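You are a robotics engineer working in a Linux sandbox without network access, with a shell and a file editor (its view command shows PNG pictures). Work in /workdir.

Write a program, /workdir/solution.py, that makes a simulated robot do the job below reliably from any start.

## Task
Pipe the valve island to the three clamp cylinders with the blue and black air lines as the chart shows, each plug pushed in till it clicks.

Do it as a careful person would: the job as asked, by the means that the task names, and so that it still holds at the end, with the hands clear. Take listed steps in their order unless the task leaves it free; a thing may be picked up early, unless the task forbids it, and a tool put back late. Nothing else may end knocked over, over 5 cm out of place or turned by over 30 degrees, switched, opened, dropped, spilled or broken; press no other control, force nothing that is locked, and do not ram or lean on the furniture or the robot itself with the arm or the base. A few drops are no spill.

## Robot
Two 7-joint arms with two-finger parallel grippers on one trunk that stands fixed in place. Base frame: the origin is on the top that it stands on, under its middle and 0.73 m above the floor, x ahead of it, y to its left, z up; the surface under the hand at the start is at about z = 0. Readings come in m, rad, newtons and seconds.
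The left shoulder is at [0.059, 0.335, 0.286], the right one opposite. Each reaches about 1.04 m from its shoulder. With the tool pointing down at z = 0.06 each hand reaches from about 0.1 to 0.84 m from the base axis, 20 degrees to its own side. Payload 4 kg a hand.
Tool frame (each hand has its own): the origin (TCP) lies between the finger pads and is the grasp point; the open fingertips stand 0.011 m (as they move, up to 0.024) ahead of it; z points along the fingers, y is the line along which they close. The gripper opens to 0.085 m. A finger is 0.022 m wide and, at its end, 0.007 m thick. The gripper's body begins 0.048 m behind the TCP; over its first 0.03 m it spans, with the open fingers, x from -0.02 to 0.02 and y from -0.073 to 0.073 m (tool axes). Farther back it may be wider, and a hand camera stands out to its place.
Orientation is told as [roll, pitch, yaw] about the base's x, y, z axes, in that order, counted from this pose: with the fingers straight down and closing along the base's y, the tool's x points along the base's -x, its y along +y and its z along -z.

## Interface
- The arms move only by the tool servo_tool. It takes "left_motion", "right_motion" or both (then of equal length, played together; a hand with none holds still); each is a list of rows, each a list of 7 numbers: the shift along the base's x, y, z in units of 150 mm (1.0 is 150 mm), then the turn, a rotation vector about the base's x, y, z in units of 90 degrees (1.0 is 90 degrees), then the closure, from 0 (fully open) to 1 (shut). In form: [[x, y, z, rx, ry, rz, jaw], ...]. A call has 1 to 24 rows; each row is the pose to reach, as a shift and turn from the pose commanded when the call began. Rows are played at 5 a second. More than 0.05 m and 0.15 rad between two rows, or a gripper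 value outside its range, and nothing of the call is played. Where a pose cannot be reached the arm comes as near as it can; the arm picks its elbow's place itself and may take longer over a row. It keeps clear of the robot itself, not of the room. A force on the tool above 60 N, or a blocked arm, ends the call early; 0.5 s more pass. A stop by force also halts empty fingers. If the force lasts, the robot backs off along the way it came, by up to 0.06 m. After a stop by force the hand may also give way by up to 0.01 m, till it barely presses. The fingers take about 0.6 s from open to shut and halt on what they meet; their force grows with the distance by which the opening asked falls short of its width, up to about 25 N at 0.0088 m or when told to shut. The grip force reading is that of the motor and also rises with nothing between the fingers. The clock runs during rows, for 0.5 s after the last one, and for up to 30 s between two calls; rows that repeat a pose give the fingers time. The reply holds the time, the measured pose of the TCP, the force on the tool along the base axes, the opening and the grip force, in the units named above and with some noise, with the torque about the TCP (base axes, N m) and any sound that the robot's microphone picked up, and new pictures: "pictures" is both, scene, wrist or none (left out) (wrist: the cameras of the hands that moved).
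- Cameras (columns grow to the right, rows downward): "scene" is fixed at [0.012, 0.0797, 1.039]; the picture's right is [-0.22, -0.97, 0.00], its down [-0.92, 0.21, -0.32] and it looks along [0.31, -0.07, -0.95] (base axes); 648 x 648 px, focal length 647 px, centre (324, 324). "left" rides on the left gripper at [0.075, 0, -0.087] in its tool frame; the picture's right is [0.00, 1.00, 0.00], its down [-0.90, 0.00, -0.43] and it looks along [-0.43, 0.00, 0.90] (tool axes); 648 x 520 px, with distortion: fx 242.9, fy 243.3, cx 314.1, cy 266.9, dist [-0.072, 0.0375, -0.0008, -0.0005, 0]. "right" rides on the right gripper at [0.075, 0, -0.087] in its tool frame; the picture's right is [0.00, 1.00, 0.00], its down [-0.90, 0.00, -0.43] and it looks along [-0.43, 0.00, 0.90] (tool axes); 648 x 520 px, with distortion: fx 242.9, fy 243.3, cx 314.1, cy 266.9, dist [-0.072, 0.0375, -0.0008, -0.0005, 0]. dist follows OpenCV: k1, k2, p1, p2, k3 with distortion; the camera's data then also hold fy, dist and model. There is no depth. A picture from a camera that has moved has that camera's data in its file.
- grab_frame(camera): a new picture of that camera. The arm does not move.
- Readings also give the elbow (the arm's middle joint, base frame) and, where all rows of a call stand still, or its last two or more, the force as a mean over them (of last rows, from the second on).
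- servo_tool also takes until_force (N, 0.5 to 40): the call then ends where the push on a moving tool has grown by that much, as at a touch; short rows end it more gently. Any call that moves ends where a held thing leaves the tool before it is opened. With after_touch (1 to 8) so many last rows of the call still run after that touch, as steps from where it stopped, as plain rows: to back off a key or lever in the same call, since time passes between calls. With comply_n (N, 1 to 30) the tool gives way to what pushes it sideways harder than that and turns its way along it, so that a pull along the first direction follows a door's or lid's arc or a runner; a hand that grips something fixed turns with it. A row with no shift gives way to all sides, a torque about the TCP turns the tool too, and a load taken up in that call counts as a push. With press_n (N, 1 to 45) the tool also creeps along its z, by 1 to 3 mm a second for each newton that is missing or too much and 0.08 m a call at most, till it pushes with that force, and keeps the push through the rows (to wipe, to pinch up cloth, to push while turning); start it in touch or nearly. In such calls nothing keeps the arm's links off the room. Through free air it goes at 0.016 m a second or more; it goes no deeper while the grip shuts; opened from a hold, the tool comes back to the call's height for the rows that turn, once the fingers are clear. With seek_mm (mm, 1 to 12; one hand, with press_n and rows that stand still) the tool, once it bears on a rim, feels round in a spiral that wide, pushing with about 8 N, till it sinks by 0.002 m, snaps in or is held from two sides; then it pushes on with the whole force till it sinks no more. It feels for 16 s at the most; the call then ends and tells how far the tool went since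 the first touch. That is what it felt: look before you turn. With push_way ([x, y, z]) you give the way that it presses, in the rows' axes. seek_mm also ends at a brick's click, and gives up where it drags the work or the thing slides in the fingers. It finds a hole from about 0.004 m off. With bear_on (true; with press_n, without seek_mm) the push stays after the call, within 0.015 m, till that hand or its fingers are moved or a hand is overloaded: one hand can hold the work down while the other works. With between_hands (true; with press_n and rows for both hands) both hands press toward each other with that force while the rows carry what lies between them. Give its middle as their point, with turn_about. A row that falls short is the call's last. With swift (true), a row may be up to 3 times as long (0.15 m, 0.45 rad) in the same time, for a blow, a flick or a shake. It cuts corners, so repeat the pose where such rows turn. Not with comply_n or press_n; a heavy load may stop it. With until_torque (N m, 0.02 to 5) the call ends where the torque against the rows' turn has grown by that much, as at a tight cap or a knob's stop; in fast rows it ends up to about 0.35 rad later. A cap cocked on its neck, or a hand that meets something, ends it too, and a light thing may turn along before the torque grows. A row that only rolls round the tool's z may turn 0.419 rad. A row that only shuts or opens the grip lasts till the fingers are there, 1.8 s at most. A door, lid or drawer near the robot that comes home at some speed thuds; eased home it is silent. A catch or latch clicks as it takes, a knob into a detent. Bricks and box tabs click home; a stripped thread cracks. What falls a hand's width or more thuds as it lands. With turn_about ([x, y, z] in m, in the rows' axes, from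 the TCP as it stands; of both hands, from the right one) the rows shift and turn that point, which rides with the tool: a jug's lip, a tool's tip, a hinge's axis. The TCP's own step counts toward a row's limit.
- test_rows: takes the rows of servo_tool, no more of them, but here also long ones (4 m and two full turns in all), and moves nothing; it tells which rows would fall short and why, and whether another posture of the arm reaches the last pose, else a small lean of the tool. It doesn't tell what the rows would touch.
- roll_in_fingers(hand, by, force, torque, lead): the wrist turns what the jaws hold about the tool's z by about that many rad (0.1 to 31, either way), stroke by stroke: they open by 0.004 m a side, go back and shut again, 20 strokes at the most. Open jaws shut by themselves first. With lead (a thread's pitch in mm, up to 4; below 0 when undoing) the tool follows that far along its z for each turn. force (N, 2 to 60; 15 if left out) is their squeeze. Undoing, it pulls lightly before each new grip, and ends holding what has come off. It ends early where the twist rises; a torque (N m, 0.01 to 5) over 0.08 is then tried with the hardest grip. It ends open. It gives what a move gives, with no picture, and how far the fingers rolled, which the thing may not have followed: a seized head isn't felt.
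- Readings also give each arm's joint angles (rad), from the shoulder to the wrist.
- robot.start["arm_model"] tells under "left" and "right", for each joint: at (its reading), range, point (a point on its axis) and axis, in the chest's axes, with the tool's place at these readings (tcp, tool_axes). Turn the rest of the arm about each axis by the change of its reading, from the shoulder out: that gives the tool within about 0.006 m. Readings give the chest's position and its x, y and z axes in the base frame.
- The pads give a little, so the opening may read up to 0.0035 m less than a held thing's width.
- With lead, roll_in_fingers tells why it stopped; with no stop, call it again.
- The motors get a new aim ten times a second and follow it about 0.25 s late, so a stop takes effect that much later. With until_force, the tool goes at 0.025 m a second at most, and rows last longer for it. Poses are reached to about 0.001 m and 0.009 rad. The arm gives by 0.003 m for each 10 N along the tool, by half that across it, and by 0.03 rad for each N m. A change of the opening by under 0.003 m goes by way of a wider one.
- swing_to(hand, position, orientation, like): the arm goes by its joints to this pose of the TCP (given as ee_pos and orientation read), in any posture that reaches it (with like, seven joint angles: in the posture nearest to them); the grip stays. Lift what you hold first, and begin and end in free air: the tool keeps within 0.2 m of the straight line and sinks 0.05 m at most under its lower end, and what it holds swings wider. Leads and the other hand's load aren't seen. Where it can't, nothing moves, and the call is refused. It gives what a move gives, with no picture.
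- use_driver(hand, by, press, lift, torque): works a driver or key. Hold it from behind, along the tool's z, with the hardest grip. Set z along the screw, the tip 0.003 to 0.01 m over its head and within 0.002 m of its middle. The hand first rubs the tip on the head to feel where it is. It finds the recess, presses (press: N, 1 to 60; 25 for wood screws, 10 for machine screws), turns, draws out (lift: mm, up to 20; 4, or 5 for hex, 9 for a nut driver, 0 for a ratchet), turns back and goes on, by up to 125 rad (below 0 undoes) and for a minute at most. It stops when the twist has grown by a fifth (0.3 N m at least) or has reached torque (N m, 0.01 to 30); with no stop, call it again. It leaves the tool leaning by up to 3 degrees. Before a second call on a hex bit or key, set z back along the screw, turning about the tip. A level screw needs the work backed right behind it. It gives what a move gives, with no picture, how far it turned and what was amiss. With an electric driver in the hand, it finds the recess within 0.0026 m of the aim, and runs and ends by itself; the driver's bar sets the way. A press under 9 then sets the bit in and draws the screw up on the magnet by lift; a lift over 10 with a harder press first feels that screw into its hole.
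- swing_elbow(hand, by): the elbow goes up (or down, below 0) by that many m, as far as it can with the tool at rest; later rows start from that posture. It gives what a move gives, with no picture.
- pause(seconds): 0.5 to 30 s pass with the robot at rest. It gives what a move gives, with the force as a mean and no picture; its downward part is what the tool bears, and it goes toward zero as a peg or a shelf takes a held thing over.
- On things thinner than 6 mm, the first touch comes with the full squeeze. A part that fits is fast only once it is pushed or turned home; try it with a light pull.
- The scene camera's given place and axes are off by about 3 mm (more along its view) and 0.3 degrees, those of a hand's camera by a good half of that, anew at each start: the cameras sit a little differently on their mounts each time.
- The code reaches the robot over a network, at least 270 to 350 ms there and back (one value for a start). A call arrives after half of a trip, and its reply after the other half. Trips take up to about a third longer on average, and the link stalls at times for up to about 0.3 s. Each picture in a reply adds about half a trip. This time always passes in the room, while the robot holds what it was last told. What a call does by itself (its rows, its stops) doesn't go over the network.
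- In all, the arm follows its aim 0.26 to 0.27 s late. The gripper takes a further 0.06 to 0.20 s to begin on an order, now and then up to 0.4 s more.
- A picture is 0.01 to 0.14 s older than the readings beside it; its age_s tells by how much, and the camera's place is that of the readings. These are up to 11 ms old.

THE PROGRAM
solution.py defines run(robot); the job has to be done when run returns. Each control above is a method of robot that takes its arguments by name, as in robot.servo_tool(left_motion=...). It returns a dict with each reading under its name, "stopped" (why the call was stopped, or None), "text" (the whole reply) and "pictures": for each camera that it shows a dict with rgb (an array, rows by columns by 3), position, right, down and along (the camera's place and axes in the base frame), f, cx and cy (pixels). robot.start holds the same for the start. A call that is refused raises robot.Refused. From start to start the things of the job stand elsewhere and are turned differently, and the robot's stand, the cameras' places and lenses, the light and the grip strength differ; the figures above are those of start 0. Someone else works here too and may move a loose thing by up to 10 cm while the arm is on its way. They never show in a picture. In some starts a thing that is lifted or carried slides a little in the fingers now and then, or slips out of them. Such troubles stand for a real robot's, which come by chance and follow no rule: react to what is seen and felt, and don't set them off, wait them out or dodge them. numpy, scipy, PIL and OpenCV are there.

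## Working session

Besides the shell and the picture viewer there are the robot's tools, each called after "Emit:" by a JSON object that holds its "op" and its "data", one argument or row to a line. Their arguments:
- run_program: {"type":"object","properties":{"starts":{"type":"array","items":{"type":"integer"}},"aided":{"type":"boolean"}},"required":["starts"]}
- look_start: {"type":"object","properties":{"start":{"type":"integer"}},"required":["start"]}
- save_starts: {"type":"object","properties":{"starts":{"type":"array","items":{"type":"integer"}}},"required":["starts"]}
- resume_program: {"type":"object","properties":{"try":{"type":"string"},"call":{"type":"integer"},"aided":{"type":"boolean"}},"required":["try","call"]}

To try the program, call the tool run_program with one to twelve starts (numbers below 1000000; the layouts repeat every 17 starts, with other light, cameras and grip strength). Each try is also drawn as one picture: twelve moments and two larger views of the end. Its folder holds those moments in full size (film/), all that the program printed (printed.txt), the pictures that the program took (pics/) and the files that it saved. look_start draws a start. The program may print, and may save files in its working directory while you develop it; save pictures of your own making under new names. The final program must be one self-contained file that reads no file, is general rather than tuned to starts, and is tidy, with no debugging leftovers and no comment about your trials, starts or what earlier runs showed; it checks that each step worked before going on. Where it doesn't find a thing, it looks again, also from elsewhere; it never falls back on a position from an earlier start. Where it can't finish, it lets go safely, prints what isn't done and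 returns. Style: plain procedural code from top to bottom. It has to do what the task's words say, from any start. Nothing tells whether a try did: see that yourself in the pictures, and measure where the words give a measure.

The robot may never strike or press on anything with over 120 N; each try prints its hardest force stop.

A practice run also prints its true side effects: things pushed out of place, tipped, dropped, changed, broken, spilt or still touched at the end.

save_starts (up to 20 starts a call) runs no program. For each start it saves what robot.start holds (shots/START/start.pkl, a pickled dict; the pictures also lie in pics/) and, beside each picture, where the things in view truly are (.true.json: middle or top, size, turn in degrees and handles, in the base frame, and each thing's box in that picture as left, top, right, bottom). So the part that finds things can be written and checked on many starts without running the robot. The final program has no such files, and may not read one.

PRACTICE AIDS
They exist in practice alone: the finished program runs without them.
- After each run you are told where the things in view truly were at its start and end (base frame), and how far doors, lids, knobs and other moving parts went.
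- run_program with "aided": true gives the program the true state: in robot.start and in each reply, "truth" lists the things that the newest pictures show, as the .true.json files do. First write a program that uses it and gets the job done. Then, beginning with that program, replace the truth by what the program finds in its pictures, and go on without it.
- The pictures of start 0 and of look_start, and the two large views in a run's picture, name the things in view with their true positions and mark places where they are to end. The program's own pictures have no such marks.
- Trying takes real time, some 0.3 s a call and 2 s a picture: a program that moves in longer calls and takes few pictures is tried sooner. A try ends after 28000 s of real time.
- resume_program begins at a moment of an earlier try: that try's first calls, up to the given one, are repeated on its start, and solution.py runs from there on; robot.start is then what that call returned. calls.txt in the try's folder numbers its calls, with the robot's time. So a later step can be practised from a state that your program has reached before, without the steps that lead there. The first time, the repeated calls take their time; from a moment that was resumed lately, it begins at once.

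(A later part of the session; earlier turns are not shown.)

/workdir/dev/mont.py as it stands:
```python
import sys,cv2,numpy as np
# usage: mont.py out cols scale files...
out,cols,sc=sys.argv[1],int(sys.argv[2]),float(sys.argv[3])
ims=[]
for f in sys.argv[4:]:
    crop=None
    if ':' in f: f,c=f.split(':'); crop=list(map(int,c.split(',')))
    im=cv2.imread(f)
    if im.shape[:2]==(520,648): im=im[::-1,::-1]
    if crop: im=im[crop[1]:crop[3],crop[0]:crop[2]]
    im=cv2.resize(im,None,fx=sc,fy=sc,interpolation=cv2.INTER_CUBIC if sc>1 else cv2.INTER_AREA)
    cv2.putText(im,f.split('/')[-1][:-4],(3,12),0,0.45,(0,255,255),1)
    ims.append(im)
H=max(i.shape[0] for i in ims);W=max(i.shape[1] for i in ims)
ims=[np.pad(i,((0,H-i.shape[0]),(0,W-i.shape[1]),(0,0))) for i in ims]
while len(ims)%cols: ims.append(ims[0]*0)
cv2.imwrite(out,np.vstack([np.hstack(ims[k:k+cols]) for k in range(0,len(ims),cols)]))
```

```bash
cd /workdir; cat dev/p5_job.py dev/main.py dev/debug.py dev/lib.py
```

```text
def make_way(cell, hand, place):
    """Moves the other hand aside if it stands near this place."""
    other = HANDS[1 - HANDS.index(hand)]
    if SIDE[hand] * (place[1] - tcp_of(cell, other)[1]) < 0.22:
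        aside = min(place[1] - 0.28 * SIDE[hand], cell["wall"] - 0.14)
        swing(cell, other, np.array([0.33, aside, 0.36]), tool_axes(0.9 * SIDE[other]))


def lookout(cell, hand, shift=0.0):
    """The pose from which a hand's camera sees its half of the table."""
    x, y = cell["unit"] + (-0.17, 0.15 + 0.21 * SIDE[hand]) + shift
    return np.array([x, y, 0.32]), tool_axes(0.14 * SIDE[hand])


def look_out(cell, shift=0.0):
    """Takes both hands to their lookouts, the one that stands aside last, and gives their views."""
    for hand in sorted(HANDS, key=lambda h: SIDE[h] * (tcp_of(cell, h)[1] - cell["unit"][1] - 0.15)):
        place, axes = lookout(cell, hand, shift)
        if np.linalg.norm(tcp_of(cell, hand) - place) > 0.005 and not swing(cell, hand, place, axes):
            slide(cell, hand, tcp_of(cell, hand) + (0, 0, 0.06))
            swing(cell, hand, place, axes)
    return look(cell, HANDS, OPEN)


# ---------------------------------------------------------------- picking and placing

def grip_place(place, axes, height):
    """The TCP that puts a thing whose axis lies at this place and height between the pads, the tips just off the table."""
    rise = finger_reach(0.016) * -axes[2, 2] + 0.011 * abs(axes[2, 0]) + 0.001
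    along = -0.016 * axes[2, 0]
    return np.r_[place, height] - axes @ (along, 0, (height - rise - along * axes[2, 0]) / axes[2, 2])


def can_grip(cell, hand, place, axes, gap):
    """Whether the hand may work at this place on the table: on its side of the cell, with room and in reach."""
    across = place[1] - cell["unit"][1]
    return ((across > -0.02 if hand == "left" else across < 0.28) and has_room(cell, hand, place, axes, gap)
            and has_room(cell, hand, place + HOVER * UP, axes, gap))


def plug_grip(plug):
    axes = tool_axes(plug["yaw"])
    return grip_place(plug["place"], axes, BODY_FLAT), axes


def lower_and_shut(cell, hand, place, axes):
    """Goes down over a thing and shuts the fingers; gives their opening, or 0 if the way down was barred."""
    slide(cell, hand, place + 0.014 * UP, axes)
    slide(cell, hand, place, step=0.004, until_force=9)
    if tcp_of(cell, hand)[2] > place[2] + 0.0055:
        return 0
    slide(cell, hand, gap=0)
    return cell["now"][hand + "_finger_gap"]


def let_go(cell, hand):
    slide(cell, hand, gap=PLUG_OPENING + 0.002)
    slide(cell, hand, tcp_of(cell, hand) + 0.08 * UP)


def holds_plug(cell, hand):
    return 0.0125 < cell["now"][hand + "_finger_gap"] < 0.0185


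def look_closely(cell, hand, plug):
    """The plug as seen from just above it; None if it isn't there."""
    x, y = plug["place"]
    table = map_table(cell, look(cell, [hand], PLUG_OPENING), (x - 0.08, x + 0.08), (y - 0.08, y + 0.08))
    near = [p for p in find_plugs(table) if p["colour"] == plug["colour"]
            and np.linalg.norm(p["place"] - plug["place"]) < 0.015 and abs(wrap(p["yaw"] - plug["yaw"])) < 0.7]
    note("close look", [(np.round((p["place"] - plug["place"]) * 1000, 1).tolist(), round(np.degrees(wrap(p["yaw"] - plug["yaw"]))), round(p["fit"], 2)) for p in near])
    return near[0] if near else None


def pick_plug(cell, hand, plug):
    """Takes a plug from the table with its stem pointing away from the camera. Gives the pose of the grip, or None."""
    place, axes = plug_grip(plug)
    make_way(cell, hand, place)
    plug = swing(cell, hand, place + HOVER * UP, axes) and look_closely(cell, hand, plug)
    if not plug or not has_room(cell, hand, *plug_grip(plug), PLUG_OPENING, margin=0.001):
        return None
    place, axes = plug_grip(plug)
    if lower_and_shut(cell, hand, place, axes) and holds_plug(cell, hand):
        place = tcp_of(cell, hand)
        look(cell, [hand])  # DEBUG
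        slide(cell, hand, place + 0.08 * UP)
        if holds_plug(cell, hand):
            return place, axes
    let_go(cell, hand)
    return None


def put_back(cell, hand, place, axes):
    if holds_plug(cell, hand) and swing(cell, hand, place + HOVER * UP, axes):
        slide(cell, hand, place + 0.003 * UP, step=0.01, until_force=9)
    let_go(cell, hand)


def pinch_points(cell, table, path):
    """Ways to pinch this tube, the best first, as (length of tube to the plug, hand, TCP, axes). The path starts at the plug."""
    ways = []
    for n in range(4, min(len(path) - 16, 75), 2):
        along = path[n - 2] - path[n + 2]
        yaw = np.arctan2(along[1], along[0])
        beside = read_map(table, "dark", around(np.r_[path[n], yaw][None], patch(range(-12, 13, 3), (7, 10, 13, 16))))
        cost = 3 * abs(n * TRACE_STEP - 0.04) + 3 * beside.mean() + 0.5 * beside.max() + 0.4 * setbacks(cell, path[n], 0.02)
        for hand, flip, tilt in itertools.product(HANDS, (0, np.pi), (0, 0.25, -0.25, 0.5, -0.5)):
            turn = wrap(yaw + flip)
            axes = tool_axes(turn, tilt)
            place = grip_place(path[n], axes, TUBE_RADIUS)
            if SIDE[hand] * turn > 0 and can_grip(cell, hand, place, axes, TUBE_OPENING):
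                far = 0.3 * np.linalg.norm(place - SHOULDER * (1, SIDE[hand], 1))
                ways.append((cost + 0.5 * abs(tilt) + far, n * TRACE_STEP, hand, place, axes))
    return [way[1:] for way in sorted(ways, key=lambda way: way[0])]


def drag_goal(cell, table, path, way, for_hand, anchor):
    """Where to take the pinched tube so that its plug trails to a clear spot that for_hand can grip."""
    length, hand, place, axes = way
    home = np.array([cell["unit"][0] - 0.115, np.clip(SIDE[for_hand] * (path[0, 1] - cell["unit"][1] - 0.15), 0.05, 0.3)])
    home[1] = cell["unit"][1] + 0.15 + SIDE[for_hand] * home[1]
    held_yaw, goals = np.arctan2(-axes[1, 0], -axes[0, 0]), []
    for spot in itertools.product(np.arange(0.18, cell["unit"][0] - 0.05, 0.025), place[1] + np.arange(-0.3, 0.31, 0.03)):
        to_plug = path[0] - spot
        yaw, span = np.arctan2(to_plug[1], to_plug[0]), np.linalg.norm(to_plug)
        plug = {"place": spot + heading(yaw) * (min(length, span) + FERRULE_END), "yaw": yaw}
        turn = np.clip(wrap(2 * (yaw - held_yaw)) / 2, -0.6, 0.6)
        end = np.r_[spot, place[2]], Rotation.from_euler("z", turn).as_matrix() @ axes
        tethered = anchor is not None and np.linalg.norm(spot - anchor) > LINE_LENGTH - length - 0.02
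        if tethered or np.linalg.norm(spot - place[:2]) < 0.04 or not can_grip(cell, hand, *end, TUBE_OPENING):
            continue
        cost = (np.linalg.norm(plug["place"] - home) + 0.2 * np.linalg.norm(spot - home) + 0.3 * clutter(table, plug)
                + 0.05 * abs(wrap(yaw - SIDE[for_hand] * np.pi / 2))
                + 0.2 * (not can_grip(cell, for_hand, *plug_grip(plug), PLUG_OPENING + 0.02)))
        goals.append((cost, end))
    return min(goals, key=lambda goal: goal[0])[1] if goals else None


def drag_clear(cell, table, path, for_hand, anchor):
    """Pinches a tube and draws its plug to where it can be gripped. The path starts at the plug."""
    for way in pinch_points(cell, table, path)[:12]:
        _, hand, place, axes = way
        goal = drag_goal(cell, table, path, way, for_hand, anchor)
        if goal is None or not (postures(cell, hand, place, axes) and postures(cell, hand, *goal)):
            continue
        note("drag", hand, way[0], place, "to", goal[0])
        cell["setbacks"].append(place[:2])
        make_way(cell, hand, min(place, goal[0], key=lambda p: SIDE[hand] * p[1]))
        if not swing(cell, hand, place + HOVER * UP, axes):
            return False
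        slide(cell, hand, gap=TUBE_OPENING)
        pinched = 0.001 < lower_and_shut(cell, hand, place, axes) < 0.0055
        if pinched:
            slide(cell, hand, place + 0.04 * UP)
            swing(cell, hand, goal[0] + 0.04 * UP, goal[1])
            slide(cell, hand, tcp_of(cell, hand) - 0.03 * UP)
        let_go(cell, hand)
        return pinched
    return False


# ---------------------------------------------------------------- plugging in

def pulls_taut(cell, hand, socket):
    """Whether the held plug is on the line that hangs from this socket: drawn away from it, that line gets taut."""
    root = socket_place(cell, socket) - (2 * BODY_HALF + 0.008, 0, 0)
    away = np.array([-0.13, SIDE[hand], 0.1]) / np.linalg.norm([-0.13, 1, 0.1])
    axes = tool_axes(np.arctan2(away[1], away[0]))
    start = root + (LINE_LENGTH - 0.02) * away + 0.018 * UP
    if not swing(cell, hand, start, axes):
        return None
    slide(cell, hand, start + 0.06 * away, step=0.0025, until_force=2.5)
    reached = np.linalg.norm(tcp_of(cell, hand) - 0.018 * UP - root)
    note("taut", reached, bool(cell["now"]["stopped"]))
    taut = bool(cell["now"]["stopped"])
    slide(cell, hand, start)
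    return taut


def line_up(cell, hand, place):
    """Brings the TCP to within a hair of this place across the sockets' axis."""
    for _ in range(3):
        if np.abs(tcp_of(cell, hand) - place)[1:].max() > 0.0007:
            slide(cell, hand, place)


def push_in(cell, hand, socket, hang):
    """Pushes the held plug, whose axis is hang below the TCP, into a socket till it clicks."""
    axes = tool_axes()
    before = socket_place(cell, socket) + (-STEM_END - 0.01, 0, hang)
    if not (swing(cell, hand, before + (-0.025, 0, 0.06), axes) and holds_plug(cell, hand)):
        return False
    slide(cell, hand, before, axes, step=0.02)
    unit, fit = fit_rings(look(cell, [hand]), cell["unit"], [socket], 0.005)
    note("ring", (unit - cell["unit"]) * 1000, fit)
    if fit > 0.12:
        before[1] += unit[1] - cell["unit"][1]
    line_up(cell, hand, before)
    slide(cell, hand, tcp_of(cell, hand) + (0.034, 0, 0), step=0.002, until_force=18)
    note("depth", (tcp_of(cell, hand) - socket_place(cell, socket)) * 1000)
    if not heard(cell, "snap") and holds_plug(cell, hand):
        slide(cell, hand, press_n=18, seek_mm=5, push_way=[1, 0, 0])
        note("seek depth", (tcp_of(cell, hand) - socket_place(cell, socket)) * 1000)
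    if heard(cell, "snap"):
        return True
    slide(cell, hand, before, step=0.01)
    slide(cell, hand, before + (-0.025, 0, 0.06))
    return False


def hand_for(socket):
    return "left" if socket.isdigit() else "right"


def setbacks(cell, place, radius=0.03):
    """How often something was tried in vain at this place."""
    return sum(np.linalg.norm(place - earlier) < radius for earlier in cell["setbacks"])


def clutter(table, plug):
    """How much lies where the fingers would go down beside this plug."""
    beside = read_map(table, "dark", around(np.r_[plug["place"], plug["yaw"]][None], patch(range(-12, 13, 3), (12, 15, 18))))
    return float((beside - 0.15).clip(0).mean())


def fit_end(cell, table, socket, plug, path, anchor):
    """Plugs one end of a line into a socket, or moves it to where it can be gripped. The path starts at that end."""
    hand = hand_for(socket)
    if plug is None or setbacks(cell, plug["place"]) > 1 or not can_grip(cell, hand, *plug_grip(plug), PLUG_OPENING):
        return drag_clear(cell, table, path, hand, anchor and socket_place(cell, anchor)[:2] - (0.033, 0))
    grip = pick_plug(cell, hand, plug)
    if grip and anchor and pulls_taut(cell, hand, anchor) is False and holds_plug(cell, hand):
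        cell["strangers"].append((anchor, plug["place"]))
    elif grip and push_in(cell, hand, socket, grip[0][2] - BODY_FLAT):
        cell["plugged"].add(socket)
        let_go(cell, hand)
        return True
    else:
        cell["setbacks"].append(plug["place"])
    if grip:
        put_back(cell, hand, *grip)
    return False


# ---------------------------------------------------------------- what to do next

def on_table_map(view, point):
    """Where a raised point shows on this view's map of the table."""
    ray = point - view["position"]
    return (view["position"] + ray * (BODY_FLAT - view["position"][2]) / ray[2])[:2]


def second_end(cell, views, table, plugs, colour, anchor, socket):
    """The loose end of the line that hangs from anchor, as fit_end takes it."""
    root = on_table_map(views[HANDS.index(hand_for(anchor))], socket_place(cell, anchor) - (0.036, 0, 0))
    plugs = [plug for plug in plugs if plug["colour"] == colour]
    ends = []
    for score, path, plug in trace(table, colour, root, np.pi, plugs):
        place = path[-1] if plug is None else plug["place"]
        strange = sum(a == anchor and np.linalg.norm(place - earlier) < 0.03 for a, earlier in cell["strangers"])
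        ends.append((score - 40 * strange - 2 * setbacks(cell, place), plug, path[::-1]))
    ends.sort(key=lambda end: -end[0])
    note("second end", anchor, socket, [(round(e[0]), len(e[2]) * 5, e[1] and np.round(e[1]["place"], 3).tolist()) for e in ends[:3]])
    return socket, ends[0][1], ends[0][2], anchor


def first_end(cell, table, plugs, rows):
    """The best end to begin a new line with, as fit_end takes it: lines near the unit first, before others hang over them."""
    options = []
    for plug in plugs:
        row = next((row for row in rows if row[1] == plug["colour"]), None)
        if row is None:
            continue
        others = [other for other in plugs if other["colour"] == plug["colour"] and other is not plug]
        score, path, _ = trace(table, plug["colour"], tail_of(plug), plug["yaw"] + np.pi, others)[0]
        socket = row[0] if plug["place"][1] > path[-1, 1] else row[2]
        ready = can_grip(cell, hand_for(socket), *plug_grip(plug), PLUG_OPENING)
        cost = (-6 * path[:, 0].mean() + 0.7 * (not ready) + 0.6 * setbacks(cell, plug["place"]) + 3 * clutter(table, plug)
                + 0.05 * max(0, -score - 15) + 8 * max(0, 0.3 - plug["fit"]))
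        options.append((cost, (socket, plug, path, None), score))
    options.sort(key=lambda option: option[0])
    note("first end", [(round(float(o[0]), 2), o[1][0], np.round(o[1][1]["place"], 3).tolist(), round(o[1][1]["fit"], 2), round(o[2])) for o in options[:3]])
    return options[0][1] if options else None


def next_end(cell, views):
    """Maps the table and picks the end to work on: that of a half-fitted line, or else one of a new line."""
    x, y = cell["unit"]
    table = map_table(cell, views, (0.07, x + 0.1), (y - 0.5, cell["wall"]))
    seated = [on_table_map(views[HANDS.index(hand_for(s))], socket_place(cell, s) - (0.02, 0, 0)) for s in cell["plugged"]]
    plugs = [plug for plug in find_plugs(table) if all(np.linalg.norm(plug["place"] - place) > 0.018 for place in seated)]
    for valve, colour, cylinder in cell["chart"]:
        for anchor, socket in ((valve, cylinder), (cylinder, valve)):
            if anchor in cell["plugged"] and socket not in cell["plugged"]:
                return table, plugs, second_end(cell, views, table, plugs, colour, anchor, socket)
    return table, plugs, first_end(cell, table, plugs, [row for row in cell["chart"][::-1] if row[0] not in cell["plugged"]])


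def get_bearings(cell):
    """Finds the wall and the unit, checks the cameras' mounts and reads the chart; True if all that worked."""
    seen = [[make_view(cell["now"], hand, CAMERA_MOUNT) for hand in HANDS]]
    cell["wall"], cell["unit"] = find_wall(seen[0][0]), find_unit(seen[0])
    x, y = cell["unit"]
    swing(cell, "left", *lookout(cell, "left"))
    swing(cell, "right", np.array([x - 0.04, y + 0.02, 0.36]), tool_axes(0, 0.6))
    seen.append(look(cell, HANDS))
    seen.append(look_out(cell))
    for hand, views in zip(HANDS, zip(*seen)):
        cell["mount"][hand] = fit_mount(views)
    views = [make_view(cell["now"], hand, cell["mount"][hand]) for hand in HANDS]
    cell["unit"] = find_unit(views)
    cell["chart"] = read_chart(cell, seen[1][1])
    note("bearings", cell["unit"], cell["wall"], cell["chart"] is not None, [np.round((cell["mount"][h] - CAMERA_MOUNT) * 1000, 1).tolist() for h in HANDS])
    return cell["chart"] is not None


def run(robot):
    cell = {"robot": robot, "now": robot.start, "arms": robot.start["arm_model"], "jaw": dict.fromkeys(HANDS, 0.0),
            "mount": dict.fromkeys(HANDS, CAMERA_MOUNT), "plugged": set(), "popped": False, "setbacks": [], "strangers": []}
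    if not get_bearings(cell):
        return
    for n in range(30):
        views = look_out(cell)
        table, plugs, end = next_end(cell, views)
        show(n, cell, table, plugs, end)
        if len(cell["plugged"]) == 12 or cell["popped"]:
            break
        if end:
            note("=== round", n, "socket", end[0], "result", fit_end(cell, table, *end))
    print("plugged", len(cell["plugged"]), "rounds", n, "popped", cell["popped"])


# ---- debug wrapper (development only)
import pickle as _pk, time as _tm
_run = run
_LOG = open("log.txt", "w")
_REPLIES = []
def note(*a):
    print(*[np.round(x, 4).tolist() if isinstance(x, (np.ndarray, float, np.floating)) else x for x in a], file=_LOG, flush=True)
def show(n, cell, table, plugs, end):
    im = np.dstack([255 - 255 * table["black"], 255 - 255 * table["dark"], 255 - 255 * table["dark"]]).clip(0, 255).astype(np.uint8)
    f = lambda q: tuple((((q - table["origin"]) / 0.001 + .5))[::-1].astype(int).tolist())
    for p in plugs: cv2.arrowedLine(im, f(p["place"]), f(p["place"] + 0.035 * heading(p["yaw"])), (0, 0, 255), 1)
    if end:
        for q in end[2][::2]: cv2.circle(im, f(q), 2, (0, 200, 0), -1)
        cv2.circle(im, f(end[2][0]), 25, (0, 200, 0), 1)
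    im = np.ascontiguousarray(im[::-1, ::-1])
    cv2.putText(im, "%d %s" % (n, end and end[0]), (5, 25), 0, 0.8, (0, 0, 0), 2)
    cv2.imwrite("map%02d.png" % n, im)
    _pk.dump({k: v for k, v in cell.items() if k not in ("robot", "now")} | {"call": cell["robot"].n, "pic": cell["robot"].pic}, open("cell%02d.pkl" % n, "wb"))
class _Robot:
    def __init__(s, r): s.r = r; s.start = r.start; s.Refused = r.Refused; s.n = 0; s.pic = 0
    def __getattr__(s, name):
        def f(**kw):
            t = _tm.time()
            try: rep = getattr(s.r, name)(**kw)
            except s.Refused as e:
                note("   REFUSED", name, str(e)[:300]); raise
            s.n += 1
            if name == "test_rows": return rep
            hs = [h for h in HANDS if kw.get("hand") == h or h + "_motion" in kw]
            extra = {k: v for k, v in rep.items() if k not in s.start and "allow" not in k and k != "truth" and "mean force" not in k}
            opts = {k: v for k, v in kw.items() if k not in ("left_motion", "right_motion", "hand", "like", "position", "orientation", "pictures")}
            if rep.get("pictures"):
                s.pic += 1
                small = dict(rep); small["pictures"] = {c: {k: v for k, v in p.items() if k != "rgb"} for c, p in rep["pictures"].items()}
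                small["pic"] = s.pic; small["call"] = s.n
                _REPLIES.append(small); _pk.dump(_REPLIES, open("replies.pkl", "wb"))
            note("  #%d" % s.n, "%.0fs" % rep["clock"], "(%.1f)" % (_tm.time() - t), name[:5], ("pic%d" % s.pic) if rep.get("pictures") else "", opts or "",
                 *["%s p%s o%s F%s g%.4f e%.2f" % (h[0], rep[h + "_ee_pos"], np.round(np.degrees(rep[h + "_orientation"])).astype(int).tolist(), rep[h + "_ft_force"], rep[h + "_finger_gap"], rep[h + "_elbow"][1]) for h in hs],
                 ("STOP " + rep["stopped"].replace("the force on the tool changed by as much as was asked", "FORCE").replace("stopped in ", "")[:110]) if rep["stopped"] else "", extra or "")
            return rep
        return f
def run(robot):
    _run(_Robot(robot))
import pickle,time,sys,json,glob,os
def note(*a): print(*[np.round(x, 4).tolist() if isinstance(x, (np.ndarray, float, np.floating)) else x for x in a])
exec(''.join(open(f).read() for f in sorted(glob.glob('/workdir/dev/p[1-8]_*.py'))))
np.set_printoptions(suppress=True,linewidth=170,precision=4)
def load_run(d):
    """replies with pictures restored from pics/"""
    reps=pickle.load(open(d+'/replies.pkl','rb'))
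    files={}
    for f in sorted(glob.glob(d+'/pics/*.png')):
        n,c=os.path.basename(f)[:-4].split('_'); files.setdefault(int(n),{})[c]=f
    keys=[k for k in sorted(files) if k>0]
    for r,k in zip(reps,keys):
        r['files']=files[k]
    return reps
def with_rgb(r):
    for c,p in r['pictures'].items():
        if 'rgb' not in p: p['rgb']=cv2.imread(r['files'][c])[...,::-1].copy()
    return r
def draw(table,plugs,paths=(),sc=1):
    im=np.dstack([255-255*table['black'],255-255*table['dark'],255-255*table['dark']]).clip(0,255).astype(np.uint8)
    im=cv2.resize(im,None,fx=sc,fy=sc)
    f=lambda q: tuple((((q-table['origin'])/0.001+.5)*sc)[::-1].astype(int).tolist())
    for k,path in enumerate(paths):
        col=[(0,200,0),(0,140,255),(200,0,200),(200,200,0),(0,0,255),(100,100,0)][k%6]
        for q in path[::2]: cv2.circle(im,f(q),1,col,-1)
    for p in plugs:
        cv2.arrowedLine(im,f(p['place']),f(p['place']+0.035*heading(p['yaw'])),(0,0,255),1)
    return np.ascontiguousarray(im[::-1,::-1])
```

```bash
cd /workdir; ls runs/011_start0 | head -80; head -90 runs/011_start0/log.txt | cut -c1-260
```

```text
calls.txt
cell00.pkl
cell01.pkl
cell02.pkl
cell03.pkl
cell04.pkl
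cell05.pkl
cell06.pkl
cell07.pkl
cell08.pkl
cell09.pkl
cell10.pkl
cell11.pkl
cell12.pkl
cell13.pkl
cell14.pkl
cell15.pkl
cell16.pkl
cell17.pkl
cell18.pkl
cell19.pkl
cell20.pkl
cell21.pkl
cell22.pkl
film
film.png
log.txt
map00.png
map01.png
map02.png
map03.png
map04.png
map05.png
map06.png
map07.png
map08.png
map09.png
map10.png
map11.png
map12.png
map13.png
map14.png
map15.png
map16.png
map17.png
map18.png
map19.png
map20.png
map21.png
map22.png
pics
printed.txt
replies.pkl
solution.py
unit fits [0.085, 0.139, 0.08]
  #1 2s (1.2) swing   l p[0.3067, 0.1887, 0.3201] o[0, 0, 8] F[-0.4, -0.5, 0.3] g0.0852 e0.33  
  #2 5s (1.7) swing   r p[0.4372, -0.1519, 0.3604] o[0, -34, 0] F[-0.4, 0.0, 0.9] g0.0854 e-0.34  
  #3 6s (2.3) servo pic1  l p[0.3071, 0.1883, 0.32] o[0, 0, 8] F[-0.4, -0.1, -0.6] g0.0852 e0.33 r p[0.4375, -0.1519, 0.3599] o[0, -34, 0] F[-0.5, -0.4, 0.1] g0.0854 e-0.34  
  #4 9s (1.8) swing   r p[0.3068, -0.2321, 0.3199] o[0, 0, -8] F[-0.7, 0.2, 0.3] g0.0854 e-0.34  
  #5 10s (2.1) servo pic2  l p[0.3071, 0.1883, 0.32] o[0, 0, 8] F[-0.6, 0.1, -0.1] g0.0852 e0.33 r p[0.3071, -0.232, 0.3199] o[0, 0, -8] F[0.1, 0.0, 0.3] g0.0854 e-0.34  
unit fits [0.063, 0.096, 0.156]
bearings [0.4752, -0.172] 0.5267 True [[0.1, -0.5, 1.4], [2.0, -1.4, -1.3]]
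  #6 12s (2.4) servo pic3  l p[0.3071, 0.1883, 0.32] o[0, 0, 8] F[-0.4, 0.4, 0.0] g0.0852 e0.33 r p[0.3071, -0.232, 0.3199] o[0, 0, -8] F[0.9, -0.3, 1.2] g0.0854 e-0.34  
first end [(-2.4, 'C OUT', [0.432, -0.332], 0.48, -6), (-2.35, '5', [0.368, 0.173], 0.36, -7), (-2.32, '6', [0.321, 0.325], 0.43, -5)]
  #7 17s (2.4) swing   r p[0.3699, -0.2823, 0.2199] o[0, 0, -43] F[-0.2, 0.0, 0.0] g0.0854 e-0.34  
  #8 18s (1.1) swing   r p[0.3757, -0.307, 0.17] o[0, 0, -60] F[-0.5, 0.7, 0.5] g0.0854 e-0.34  
  #9 20s (1.7) swing   r p[0.4321, -0.3322, 0.0806] o[0, 0, -77] F[-0.4, 0.2, -0.6] g0.0854 e-0.35  
  #10 22s (2.0) servo pic4  r p[0.432, -0.3319, 0.0809] o[0, 0, -77] F[0.1, -0.8, -0.4] g0.0235 e-0.35  
close look [([-0.2, -0.6], 0, 0.45)]
  #11 23s (0.9) servo   r p[0.4322, -0.3315, 0.0389] o[0, 0, -77] F[0.4, -0.3, -0.2] g0.0235 e-0.34  
  #12 25s (1.0) servo  {'until_force': 9} r p[0.4311, -0.3331, 0.0254] o[0, 0, -77] F[-0.2, 0.1, 0.4] g0.0235 e-0.34  
  #13 26s (2.6) servo   r p[0.4311, -0.3331, 0.0256] o[0, 0, -77] F[1.3, -0.8, -0.1] g0.0160 e-0.34  
  #14 28s (1.8) servo pic5  r p[0.4311, -0.333, 0.0256] o[0, 0, -77] F[0.2, 0.8, 0.1] g0.0160 e-0.34  
  #15 29s (2.5) servo   r p[0.4318, -0.3331, 0.1056] o[0, 0, -77] F[0.0, 0.3, -0.7] g0.0160 e-0.35  
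  #16 33s (7.1) swing   r p[0.4151, -0.241, 0.1205] o[0, 0, 0] F[-0.3, 0.5, 0.4] g0.0160 e-0.35  
  #17 34s (3.7) servo   r p[0.4397, -0.2403, 0.0612] o[0, 0, 0] F[0.1, -0.1, -1.3] g0.0160 e-0.34  
  #18 36s (1.8) servo pic6  r p[0.4397, -0.2403, 0.0612] o[0, 0, 0] F[-0.7, -0.3, 0.7] g0.0160 e-0.34  
ring [1.0436, -1.8263] 0.6378
  #19 37s (1.7) servo   r p[0.4388, -0.2425, 0.0602] o[0, 0, 0] F[-0.7, -0.1, -0.2] g0.0160 e-0.34  
  #20 41s (9.5) servo  {'until_force': 18} r p[0.4639, -0.2423, 0.0605] o[0, 1, 0] F[-2.1, 0.2, 0.1] g0.0160 e-0.35 STOP row 17 (right hand): FORCE; the commanded pose now lies on the row's line, as far along as the tool got {'stopped in row 17 (right hand)': 
depth [-11.3359, -1.832, 18.5]
  #21 47s (7.6) servo  {'press_n': 18, 'seek_mm': 5, 'push_way': [1, 0, 0]} r p[0.4642, -0.2424, 0.0609] o[0, 2, 0] F[-1.7, -0.5, 0.5] g0.0160 e-0.35 STOP row 1 (right hand): it sank and bears again, or is held from two sides; the commanded pose is now the mea
seek depth [-11.0359, -1.932, 18.9]
  #22 49s (3.3) servo   r p[0.4404, -0.2424, 0.0615] o[0, 2, 0] F[0.5, 0.5, -0.4] g0.0160 e-0.35  
  #23 50s (3.0) servo   r p[0.4144, -0.2426, 0.1189] o[0, 2, 0] F[0.3, -0.2, -0.4] g0.0160 e-0.36  
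  #24 54s (5.9) swing   r p[0.4308, -0.3331, 0.0806] o[0, 0, -77] F[-0.2, -0.1, -0.9] g0.0160 e-0.36  
  #25 57s (5.9) servo  {'until_force': 9} r p[0.4313, -0.3334, 0.0286] o[0, 0, -77] F[-0.3, -0.1, 0.7] g0.0160 e-0.36  
  #26 58s (1.4) servo   r p[0.4313, -0.3333, 0.0289] o[0, 0, -77] F[0.2, 0.4, 0.8] g0.0257 e-0.36  
  #27 60s (1.0) servo   r p[0.4318, -0.3316, 0.1093] o[0, 0, -77] F[-0.2, -0.1, 0.3] g0.0257 e-0.37  
=== round 0 socket C OUT result False
  #28 64s (2.5) swing   r p[0.3048, -0.2319, 0.3196] o[0, 0, -8] F[0.3, -0.6, 0.3] g0.0257 e-0.34  
  #29 65s (2.2) servo pic7  l p[0.3071, 0.1883, 0.32] o[0, 0, 8] F[-0.7, -0.6, 0.0] g0.0852 e0.33 r p[0.305, -0.232, 0.32] o[0, 0, -8] F[1.0, 1.2, -0.3] g0.0852 e-0.34  
first end [(-2.34, '5', [0.367, 0.184], 0.36, -8), (-2.32, '6', [0.321, 0.325], 0.43, -6), (-2.29, '5', [0.393, 0.325], 0.48, -10)]
  #30 74s (4.2) swing   l p[0.3666, 0.184, 0.0806] o[0, 0, 112] F[-0.5, -0.6, -0.3] g0.0852 e0.26  
  #31 76s (2.4) servo pic8  l p[0.3667, 0.184, 0.0807] o[0, 0, 112] F[-0.3, -0.1, -0.1] g0.0242 e0.26  
close look [([0.3, 2.2], -1, 0.55)]
  #32 78s (0.9) servo   l p[0.3673, 0.1869, 0.04] o[0, 0, 111] F[0.6, -0.3, -0.4] g0.0242 e0.24  
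  #33 80s (2.2) servo  {'until_force': 9} l p[0.3661, 0.1864, 0.0277] o[0, 0, 111] F[-0.4, 0.1, 1.5] g0.0242 e0.24 STOP row 4 (left hand): FORCE; the commanded pose now lies on the row's line, as far along as the tool got {'stopped in row 4 (left hand)': "the 
  #34 81s (2.6) servo   l p[0.3656, 0.1861, 0.0278] o[0, 0, 111] F[-2.2, -0.7, 2.7] g0.0164 e0.24  
  #35 82s (2.7) servo pic9  l p[0.3656, 0.1861, 0.0277] o[0, 0, 111] F[-2.2, -0.2, 4.1] g0.0157 e0.24  
  #36 84s (3.3) servo   l p[0.366, 0.1875, 0.1059] o[0, 0, 111] F[0.0, -0.7, -0.3] g0.0146 e0.27  
  #37 90s (10.0) swing   l p[0.4151, 0.0578, 0.1227] o[0, 0, 0] F[0.7, 0.7, 0.7] g0.0141 e0.22  
  #38 91s (4.4) servo   l p[0.4383, 0.0591, 0.0628] o[0, 0, 0] F[-0.1, 0.9, -0.1] g0.0141 e0.20  
  #39 92s (2.4) servo pic10  l p[0.4382, 0.059, 0.0632] o[0, 0, 0] F[-0.3, -0.5, -0.1] g0.0141 e0.20  
ring [0.8745, -1.1843] 0.5612
  #40 94s (1.3) servo   l p[0.4397, 0.0566, 0.0618] o[0, 0, 0] F[-1.6, -0.1, -0.2] g0.0141 e0.20  
  #41 95s (1.3) servo   l p[0.4398, 0.0565, 0.0632] o[0, 0, 0] F[0.7, -0.9, -0.3] g0.0141 e0.20  
  #42 99s (7.7) servo  {'until_force': 18} l p[0.4588, 0.057, 0.0604] o[0, 2, -1] F[1.3, 0.3, 0.7] g0.0141 e0.20 STOP row 17 (left hand): FORCE; the commanded pose now lies on the row's line, as far along as the tool got {'stopped in row 17 (left hand)': "the 
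depth [-16.4359, -1.032, 18.4]
  #43 112s (18.9) servo  {'press_n': 18, 'seek_mm': 5, 'push_way': [1, 0, 0]} l p[0.4665, 0.0569, 0.0638] o[1, 12, -1] F[0.1, -0.7, 0.1] g0.0141 e0.20 STOP row 1 (left hand): it sank and bears again, or is held from two sides; the commanded pose is now the mea
seek depth [-8.7359, -1.132, 21.8]
  #44 114s (2.7) servo   l p[0.4393, 0.057, 0.0626] o[1, 12, -1] F[0.3, 0.6, -0.1] g0.0141 e0.21  
  #45 115s (2.0) servo   l p[0.414, 0.0566, 0.1231] o[1, 12, -1] F[0.7, 0.3, 0.8] g0.0141 e0.22  
  #46 121s (11.1) swing   l p[0.3656, 0.186, 0.0827] o[0, 0, 111] F[-0.4, -0.9, 0.0] g0.0141 e0.26  
  #47 124s (6.1) servo  {'until_force': 9} l p[0.3653, 0.1862, 0.0357] o[0, 0, 111] F[0.4, 0.2, 1.7] g0.0141 e0.24 STOP row 6 (left hand): FORCE; the commanded pose now lies on the row's line, as far along as the tool got {'stopped in row 6 (left hand)': "the 
  #48 126s (1.5) servo   l p[0.3653, 0.1862, 0.0356] o[0, 0, 111] F[-0.2, -0.4, -0.6] g0.0260 e0.24  
  #49 127s (0.9) servo   l p[0.3656, 0.1863, 0.1166] o[0, 0, 111] F[-0.4, -0.5, 0.7] g0.0260 e0.28  
=== round 1 socket 5 result False
  #50 133s (3.2) swing   l p[0.3054, 0.188, 0.3205] o[0, 0, 8] F[0.3, -0.2, -0.4] g0.0260 e0.34  
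  #51 135s (2.6) servo pic11  l p[0.3054, 0.188, 0.3202] o[0, 0, 8] F[-0.5, 0.7, -0.9] g0.0855 e0.34 r p[0.305, -0.232, 0.3201] o[0, 0, -8] F[0.1, -0.2, -0.4] g0.0852 e-0.34  
first end [(-2.32, '6', [0.321, 0.326], 0.42, -7), (-2.29, '5', [0.393, 0.325], 0.48, -10), (-2.27, 'C OUT', [0.328, -0.187], 0.35, -10)]
  #52 142s (3.0) swing   l p[0.3204, 0.3261, 0.0801] o[0, 0, 104] F[0.0, 1.2, -1.1] g0.0855 e0.33  
  #53 144s (1.8) servo pic12  l p[0.3207, 0.326, 0.0803] o[0, 0, 103] F[0.2, -0.8, 0.3] g0.0246 e0.33  
close look [([1.3, 1.1], -6, 0.45)]
  #54 145s (0.7) servo   l p[0.3214, 0.3279, 0.0383] o[0, 0, 98] F[-0.2, 0.0, -0.1] g0.0246 e0.33  
  #55 147s (0.8) servo  {'until_force': 9} l p[0.3224, 0.3259, 0.0267] o[0, 0, 98] F[0.0, 0.1, 0.6] g0.0246 e0.33  
  #56 148s (1.1) servo   l p[0.3235, 0.326, 0.027] o[0, 0, 98] F[-0.5, -0.9, -0.5] g0.0162 e0.33  
  #57 150s (1.6) servo pic13  l p[0.3235, 0.326, 0.027] o[0, 0, 98] F[0.7, 0.5, 0.5] g0.0162 e0.33  
  #58 151s (1.9) servo   l p[0.3233, 0.3259, 0.1086] o[0, 0, 98] F[0.4, -0.3, -0.9] g0.0162 e0.33  
  #59 155s (6.6) swing   l p[0.4142, 0.0207, 0.1221] o[0, 0, 0] F[-0.3, -0.1, -1.4] g0.0162 e0.20  
  #60 157s (2.2) servo   l p[0.4402, 0.0203, 0.0624] o[0, 0, 0] F[-0.8, -0.2, 1.1] g0.0162 e0.18  
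  #61 158s (2.3) servo pic14  l p[0.4401, 0.0203, 0.0623] o[0, 0, 0] F[0.1, -0.3, -0.2] g0.0162 e0.18  
ring [0.756, -1.5191] 0.6335
  #62 159s (1.2) servo   l p[0.4401, 0.0193, 0.0623] o[0, 0, 0] F[0.4, 0.1, -0.7] g0.0162 e0.18  
  #63 163s (5.1) servo  {'until_force': 18} l p[0.4644, 0.02, 0.0615] o[0, 1, 0] F[-16.6, 1.9, 4.7] g0.0162 e0.18  {'heard': 'snap'}
depth [-10.8359, -1.032, 19.5]
  #64 166s (1.7) servo   l p[0.4643, 0.02, 0.0615] o[0, 1, 0] F[-0.2, -0.9, 0.3] g0.0264 e0.18  
  #65 167s (0.9) servo   l p[0.4735, 0.0205, 0.1415] o[0, 0, 0] F[-0.2, 0.4, 0.2] g0.0264 e0.21  
=== round 2 socket 6 result True
  #66 170s (1.1) swing   l p[0.3051, 0.1884, 0.3194] o[0, 0, 8] F[-0.4, -0.9, -0.9] g0.0264 e0.34  
  #67 172s (2.0) servo pic15  l p[0.305, 0.1884, 0.3194] o[0, 0, 8] F[0.5, 1.7, -0.3] g0.0850 e0.34 r p[0.305, -0.232, 0.32] o[0, 0, -8] F[-0.1, -0.6, 1.0] g0.0852 e-0.34  
second end 6 B IN [(-48, 460, None), (-91, 415, [0.367, -0.242]), (-91, 425, [0.269, -0.307])]
drag right 0.03 [0.4354, -0.3765, 0.0254] to [0.33, -0.2865, 0.0254]
  #68 175s (1.3) swing   r p[0.3701, -0.3051, 0.2202] o[0, 0, -39] F[-0.3, -0.3, 0.2] g0.0852 e-0.33  
```

```bash
cd /workdir; grep -E "^  #(20|21|42|43) " runs/011_start0/log.txt | cut -c1-900; grep -n "heard" runs/011_start0/log.txt | cut -c1-200; python3 dev/mont.py v/a.png 3 1 runs/011_start0/pics/00[5-6]_right.png runs/011_start0/pics/009_left.png runs/011_start0/pics/010_left.png runs/011_start0/pics/013_left.png runs/011_start0/pics/014_left.png; ls runs/011_start0/pics | head -30
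```

```text
  #20 41s (9.5) servo  {'until_force': 18} r p[0.4639, -0.2423, 0.0605] o[0, 1, 0] F[-2.1, 0.2, 0.1] g0.0160 e-0.35 STOP row 17 (right hand): FORCE; the commanded pose now lies on the row's line, as far along as the tool got {'stopped in row 17 (right hand)': "the force on the tool changed by as much as was asked; the commanded pose now lies on the row's line, as far along as the tool got"}
  #21 47s (7.6) servo  {'press_n': 18, 'seek_mm': 5, 'push_way': [1, 0, 0]} r p[0.4642, -0.2424, 0.0609] o[0, 2, 0] F[-1.7, -0.5, 0.5] g0.0160 e-0.35 STOP row 1 (right hand): it sank and bears again, or is held from two sides; the commanded pose is now the measured {'the right tool went since the first touch': [0.0004, 0.0001, 0.0005], 'stopped in row 1 (right hand)': 'it sank and bears again, or is held from two sides; the commanded pose is now the measured one'}
  #42 99s (7.7) servo  {'until_force': 18} l p[0.4588, 0.057, 0.0604] o[0, 2, -1] F[1.3, 0.3, 0.7] g0.0141 e0.20 STOP row 17 (left hand): FORCE; the commanded pose now lies on the row's line, as far along as the tool got {'stopped in row 17 (left hand)': "the force on the tool changed by as much as was asked; the commanded pose now lies on the row's line, as far along as the tool got"}
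  #43 112s (18.9) servo  {'press_n': 18, 'seek_mm': 5, 'push_way': [1, 0, 0]} l p[0.4665, 0.0569, 0.0638] o[1, 12, -1] F[0.1, -0.7, 0.1] g0.0141 e0.20 STOP row 1 (left hand): it sank and bears again, or is held from two sides; the commanded pose is now the measured  {'the left tool went since the first touch': [0.0077, 0.0, 0.0031], 'stopped in row 1 (left hand)': 'it sank and bears again, or is held from two sides; the commanded pose is now the measured one'}
81:  #63 163s (5.1) servo  {'until_force': 18} l p[0.4644, 0.02, 0.0615] o[0, 1, 0] F[-16.6, 1.9, 4.7] g0.0162 e0.18  {'heard': 'snap'}
167:  #131 318s (5.4) servo pic22  l p[0.3055, 0.1877, 0.3199] o[0, 0, 8] F[-1.0, 0.2, -0.2] g0.0850 e0.34 r p[0.305, -0.2317, 0.3198] o[0, 0, -8] F[-1.1, -0.2, 0.5] g0.0849 e-0.35  {'heard': 'thud'}
345:  #266 761s (6.7) swing   l p[0.3795, -0.0974, 0.0644] o[-1, -1, 117] F[-0.7, 0.8, -4.1] g0.0028 e0.13  {'heard': 'pop', 'stops so far': 1}
000_left.json
000_left.png
000_right.json
000_right.png
000_scene.json
000_scene.png
003_left.json
003_left.png
003_right.json
003_right.png
006_left.json
006_left.png
006_right.json
006_right.png
007_left.json
007_left.png
007_right.json
007_right.png
013_right.json
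013_right.png
018_right.json
018_right.png
023_right.json
023_right.png
038_left.json
038_left.png
038_right.json
038_right.png
042_left.json
042_left.png[ WARN:0@0.017] global loadsave.cpp:275 findDecoder imread_('runs/011_start0/pics/009_left.png'): can't open/read file: check file path/integrity
Traceback (most recent call last):
  File "/workdir/dev/mont.py", line 9, in <module>
    if im.shape[:2]==(520,648): im=im[::-1,::-1]
       ^^^^^^^^
AttributeError: 'NoneType' object has no attribute 'shape'
```

```bash
cd /workdir; ls runs/011_start0/pics/*.png | xargs -n1 basename | tr '\n' ' ' | cut -c1-900; head -40 runs/011_start0/calls.txt | cut -c1-200
```

```text
000_left.png 000_right.png 000_scene.png 003_left.png 003_right.png 006_left.png 006_right.png 007_left.png 007_right.png 013_right.png 018_right.png 023_right.png 038_left.png 038_right.png 042_left.png 047_left.png 052_left.png 068_left.png 068_right.png 071_left.png 075_left.png 080_left.png 087_left.png 087_right.png 099_left.png 099_right.png 113_left.png 113_right.png 129_left.png 129_right.png 143_left.png 143_right.png 146_right.png 150_right.png 161_left.png 161_right.png 174_left.png 174_right.png 190_left.png 190_right.png 193_right.png 196_left.png 196_right.png 200_right.png 204_right.png 217_left.png 217_right.png 220_right.png 222_left.png 222_right.png 224_right.png 232_left.png 232_right.png 234_right.png 237_left.png 237_right.png 239_right.png 241_left.png 241_right.png 244_right.png 251_left.png 251_right.png 264_left.png 264_right.png 268_right.png 272_right.png 284_
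1 2.3 s swing_to
2 4.9 s swing_to
3 6.0 s servo_tool
4 8.8 s swing_to
5 9.8 s servo_tool
6 11.7 s servo_tool
7 16.6 s swing_to
8 18.4 s swing_to
9 20.2 s swing_to
10 21.9 s servo_tool
11 23.3 s servo_tool
12 25.0 s servo_tool
13 26.4 s servo_tool
14 27.6 s servo_tool
15 29.2 s servo_tool
16 32.8 s swing_to
17 34.4 s servo_tool
18 35.5 s servo_tool
19 36.7 s servo_tool
20 41.2 s servo_tool
21 47.2 s servo_tool
22 48.7 s servo_tool
23 50.1 s servo_tool
24 54.0 s swing_to
25 57.0 s servo_tool
26 58.2 s servo_tool
27 59.8 s servo_tool
28 63.7 s swing_to
29 65.2 s servo_tool
30 74.4 s swing_to
31 76.1 s servo_tool
32 77.5 s servo_tool
33 79.6 s servo_tool
34 80.8 s servo_tool
35 81.9 s servo_tool
36 83.7 s servo_tool
37 89.6 s swing_to
38 91.3 s servo_tool
39 92.4 s servo_tool
40 93.6 s servo_tool
```

```bash
cd /workdir; P=runs/011_start0/pics; python3 dev/mont.py v/a.png 3 2 $P/018_right.png:170,90,480,330 $P/047_left.png:170,90,480,330 $P/075_left.png:170,90,480,330 $P/023_right.png:170,90,480,330 $P/052_left.png:170,90,480,330 $P/080_left.png:170,90,480,330; cat dev/mont.py
```

```text
import sys,cv2,numpy as np
# usage: mont.py out cols scale files...
out,cols,sc=sys.argv[1],int(sys.argv[2]),float(sys.argv[3])
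ims=[]
for f in sys.argv[4:]:
    crop=None
    if ':' in f: f,c=f.split(':'); crop=list(map(int,c.split(',')))
    im=cv2.imread(f)
    if im.shape[:2]==(520,648): im=im[::-1,::-1]
    if crop: im=im[crop[1]:crop[3],crop[0]:crop[2]]
    im=cv2.resize(im,None,fx=sc,fy=sc,interpolation=cv2.INTER_CUBIC if sc>1 else cv2.INTER_AREA)
    cv2.putText(im,f.split('/')[-1][:-4],(3,12),0,0.45,(0,255,255),1)
    ims.append(im)
H=max(i.shape[0] for i in ims);W=max(i.shape[1] for i in ims)
ims=[np.pad(i,((0,H-i.shape[0]),(0,W-i.shape[1]),(0,0))) for i in ims]
while len(ims)%cols: ims.append(ims[0]*0)
cv2.imwrite(out,np.vstack([np.hstack(ims[k:k+cols]) for k in range(0,len(ims),cols)]))
```

View /workdir/v/a.png

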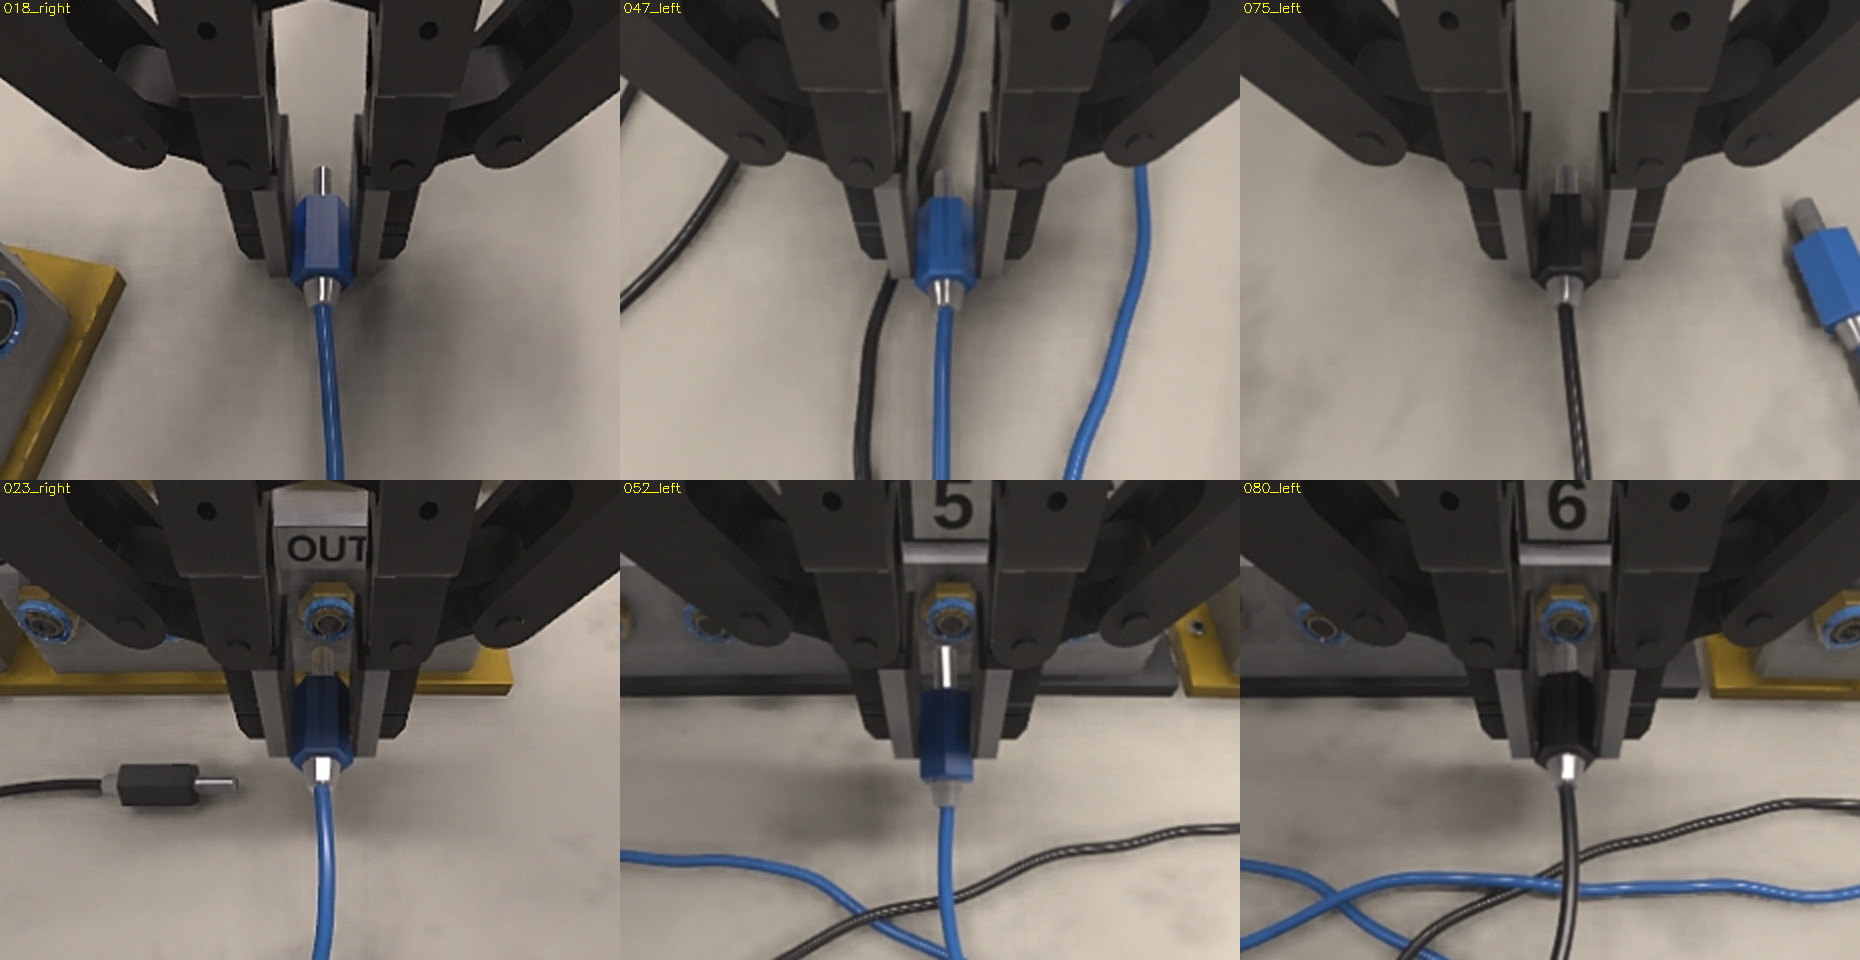

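```bash
cd /workdir; P=runs/011_start0; python3 dev/mont.py v/a.png 1 1 $P/map02.png $P/map03.png; python3 dev/mont.py v/b.png 2 1.4 $P/pics/087_left.png $P/pics/087_right.png
```

```text
(no output)
```

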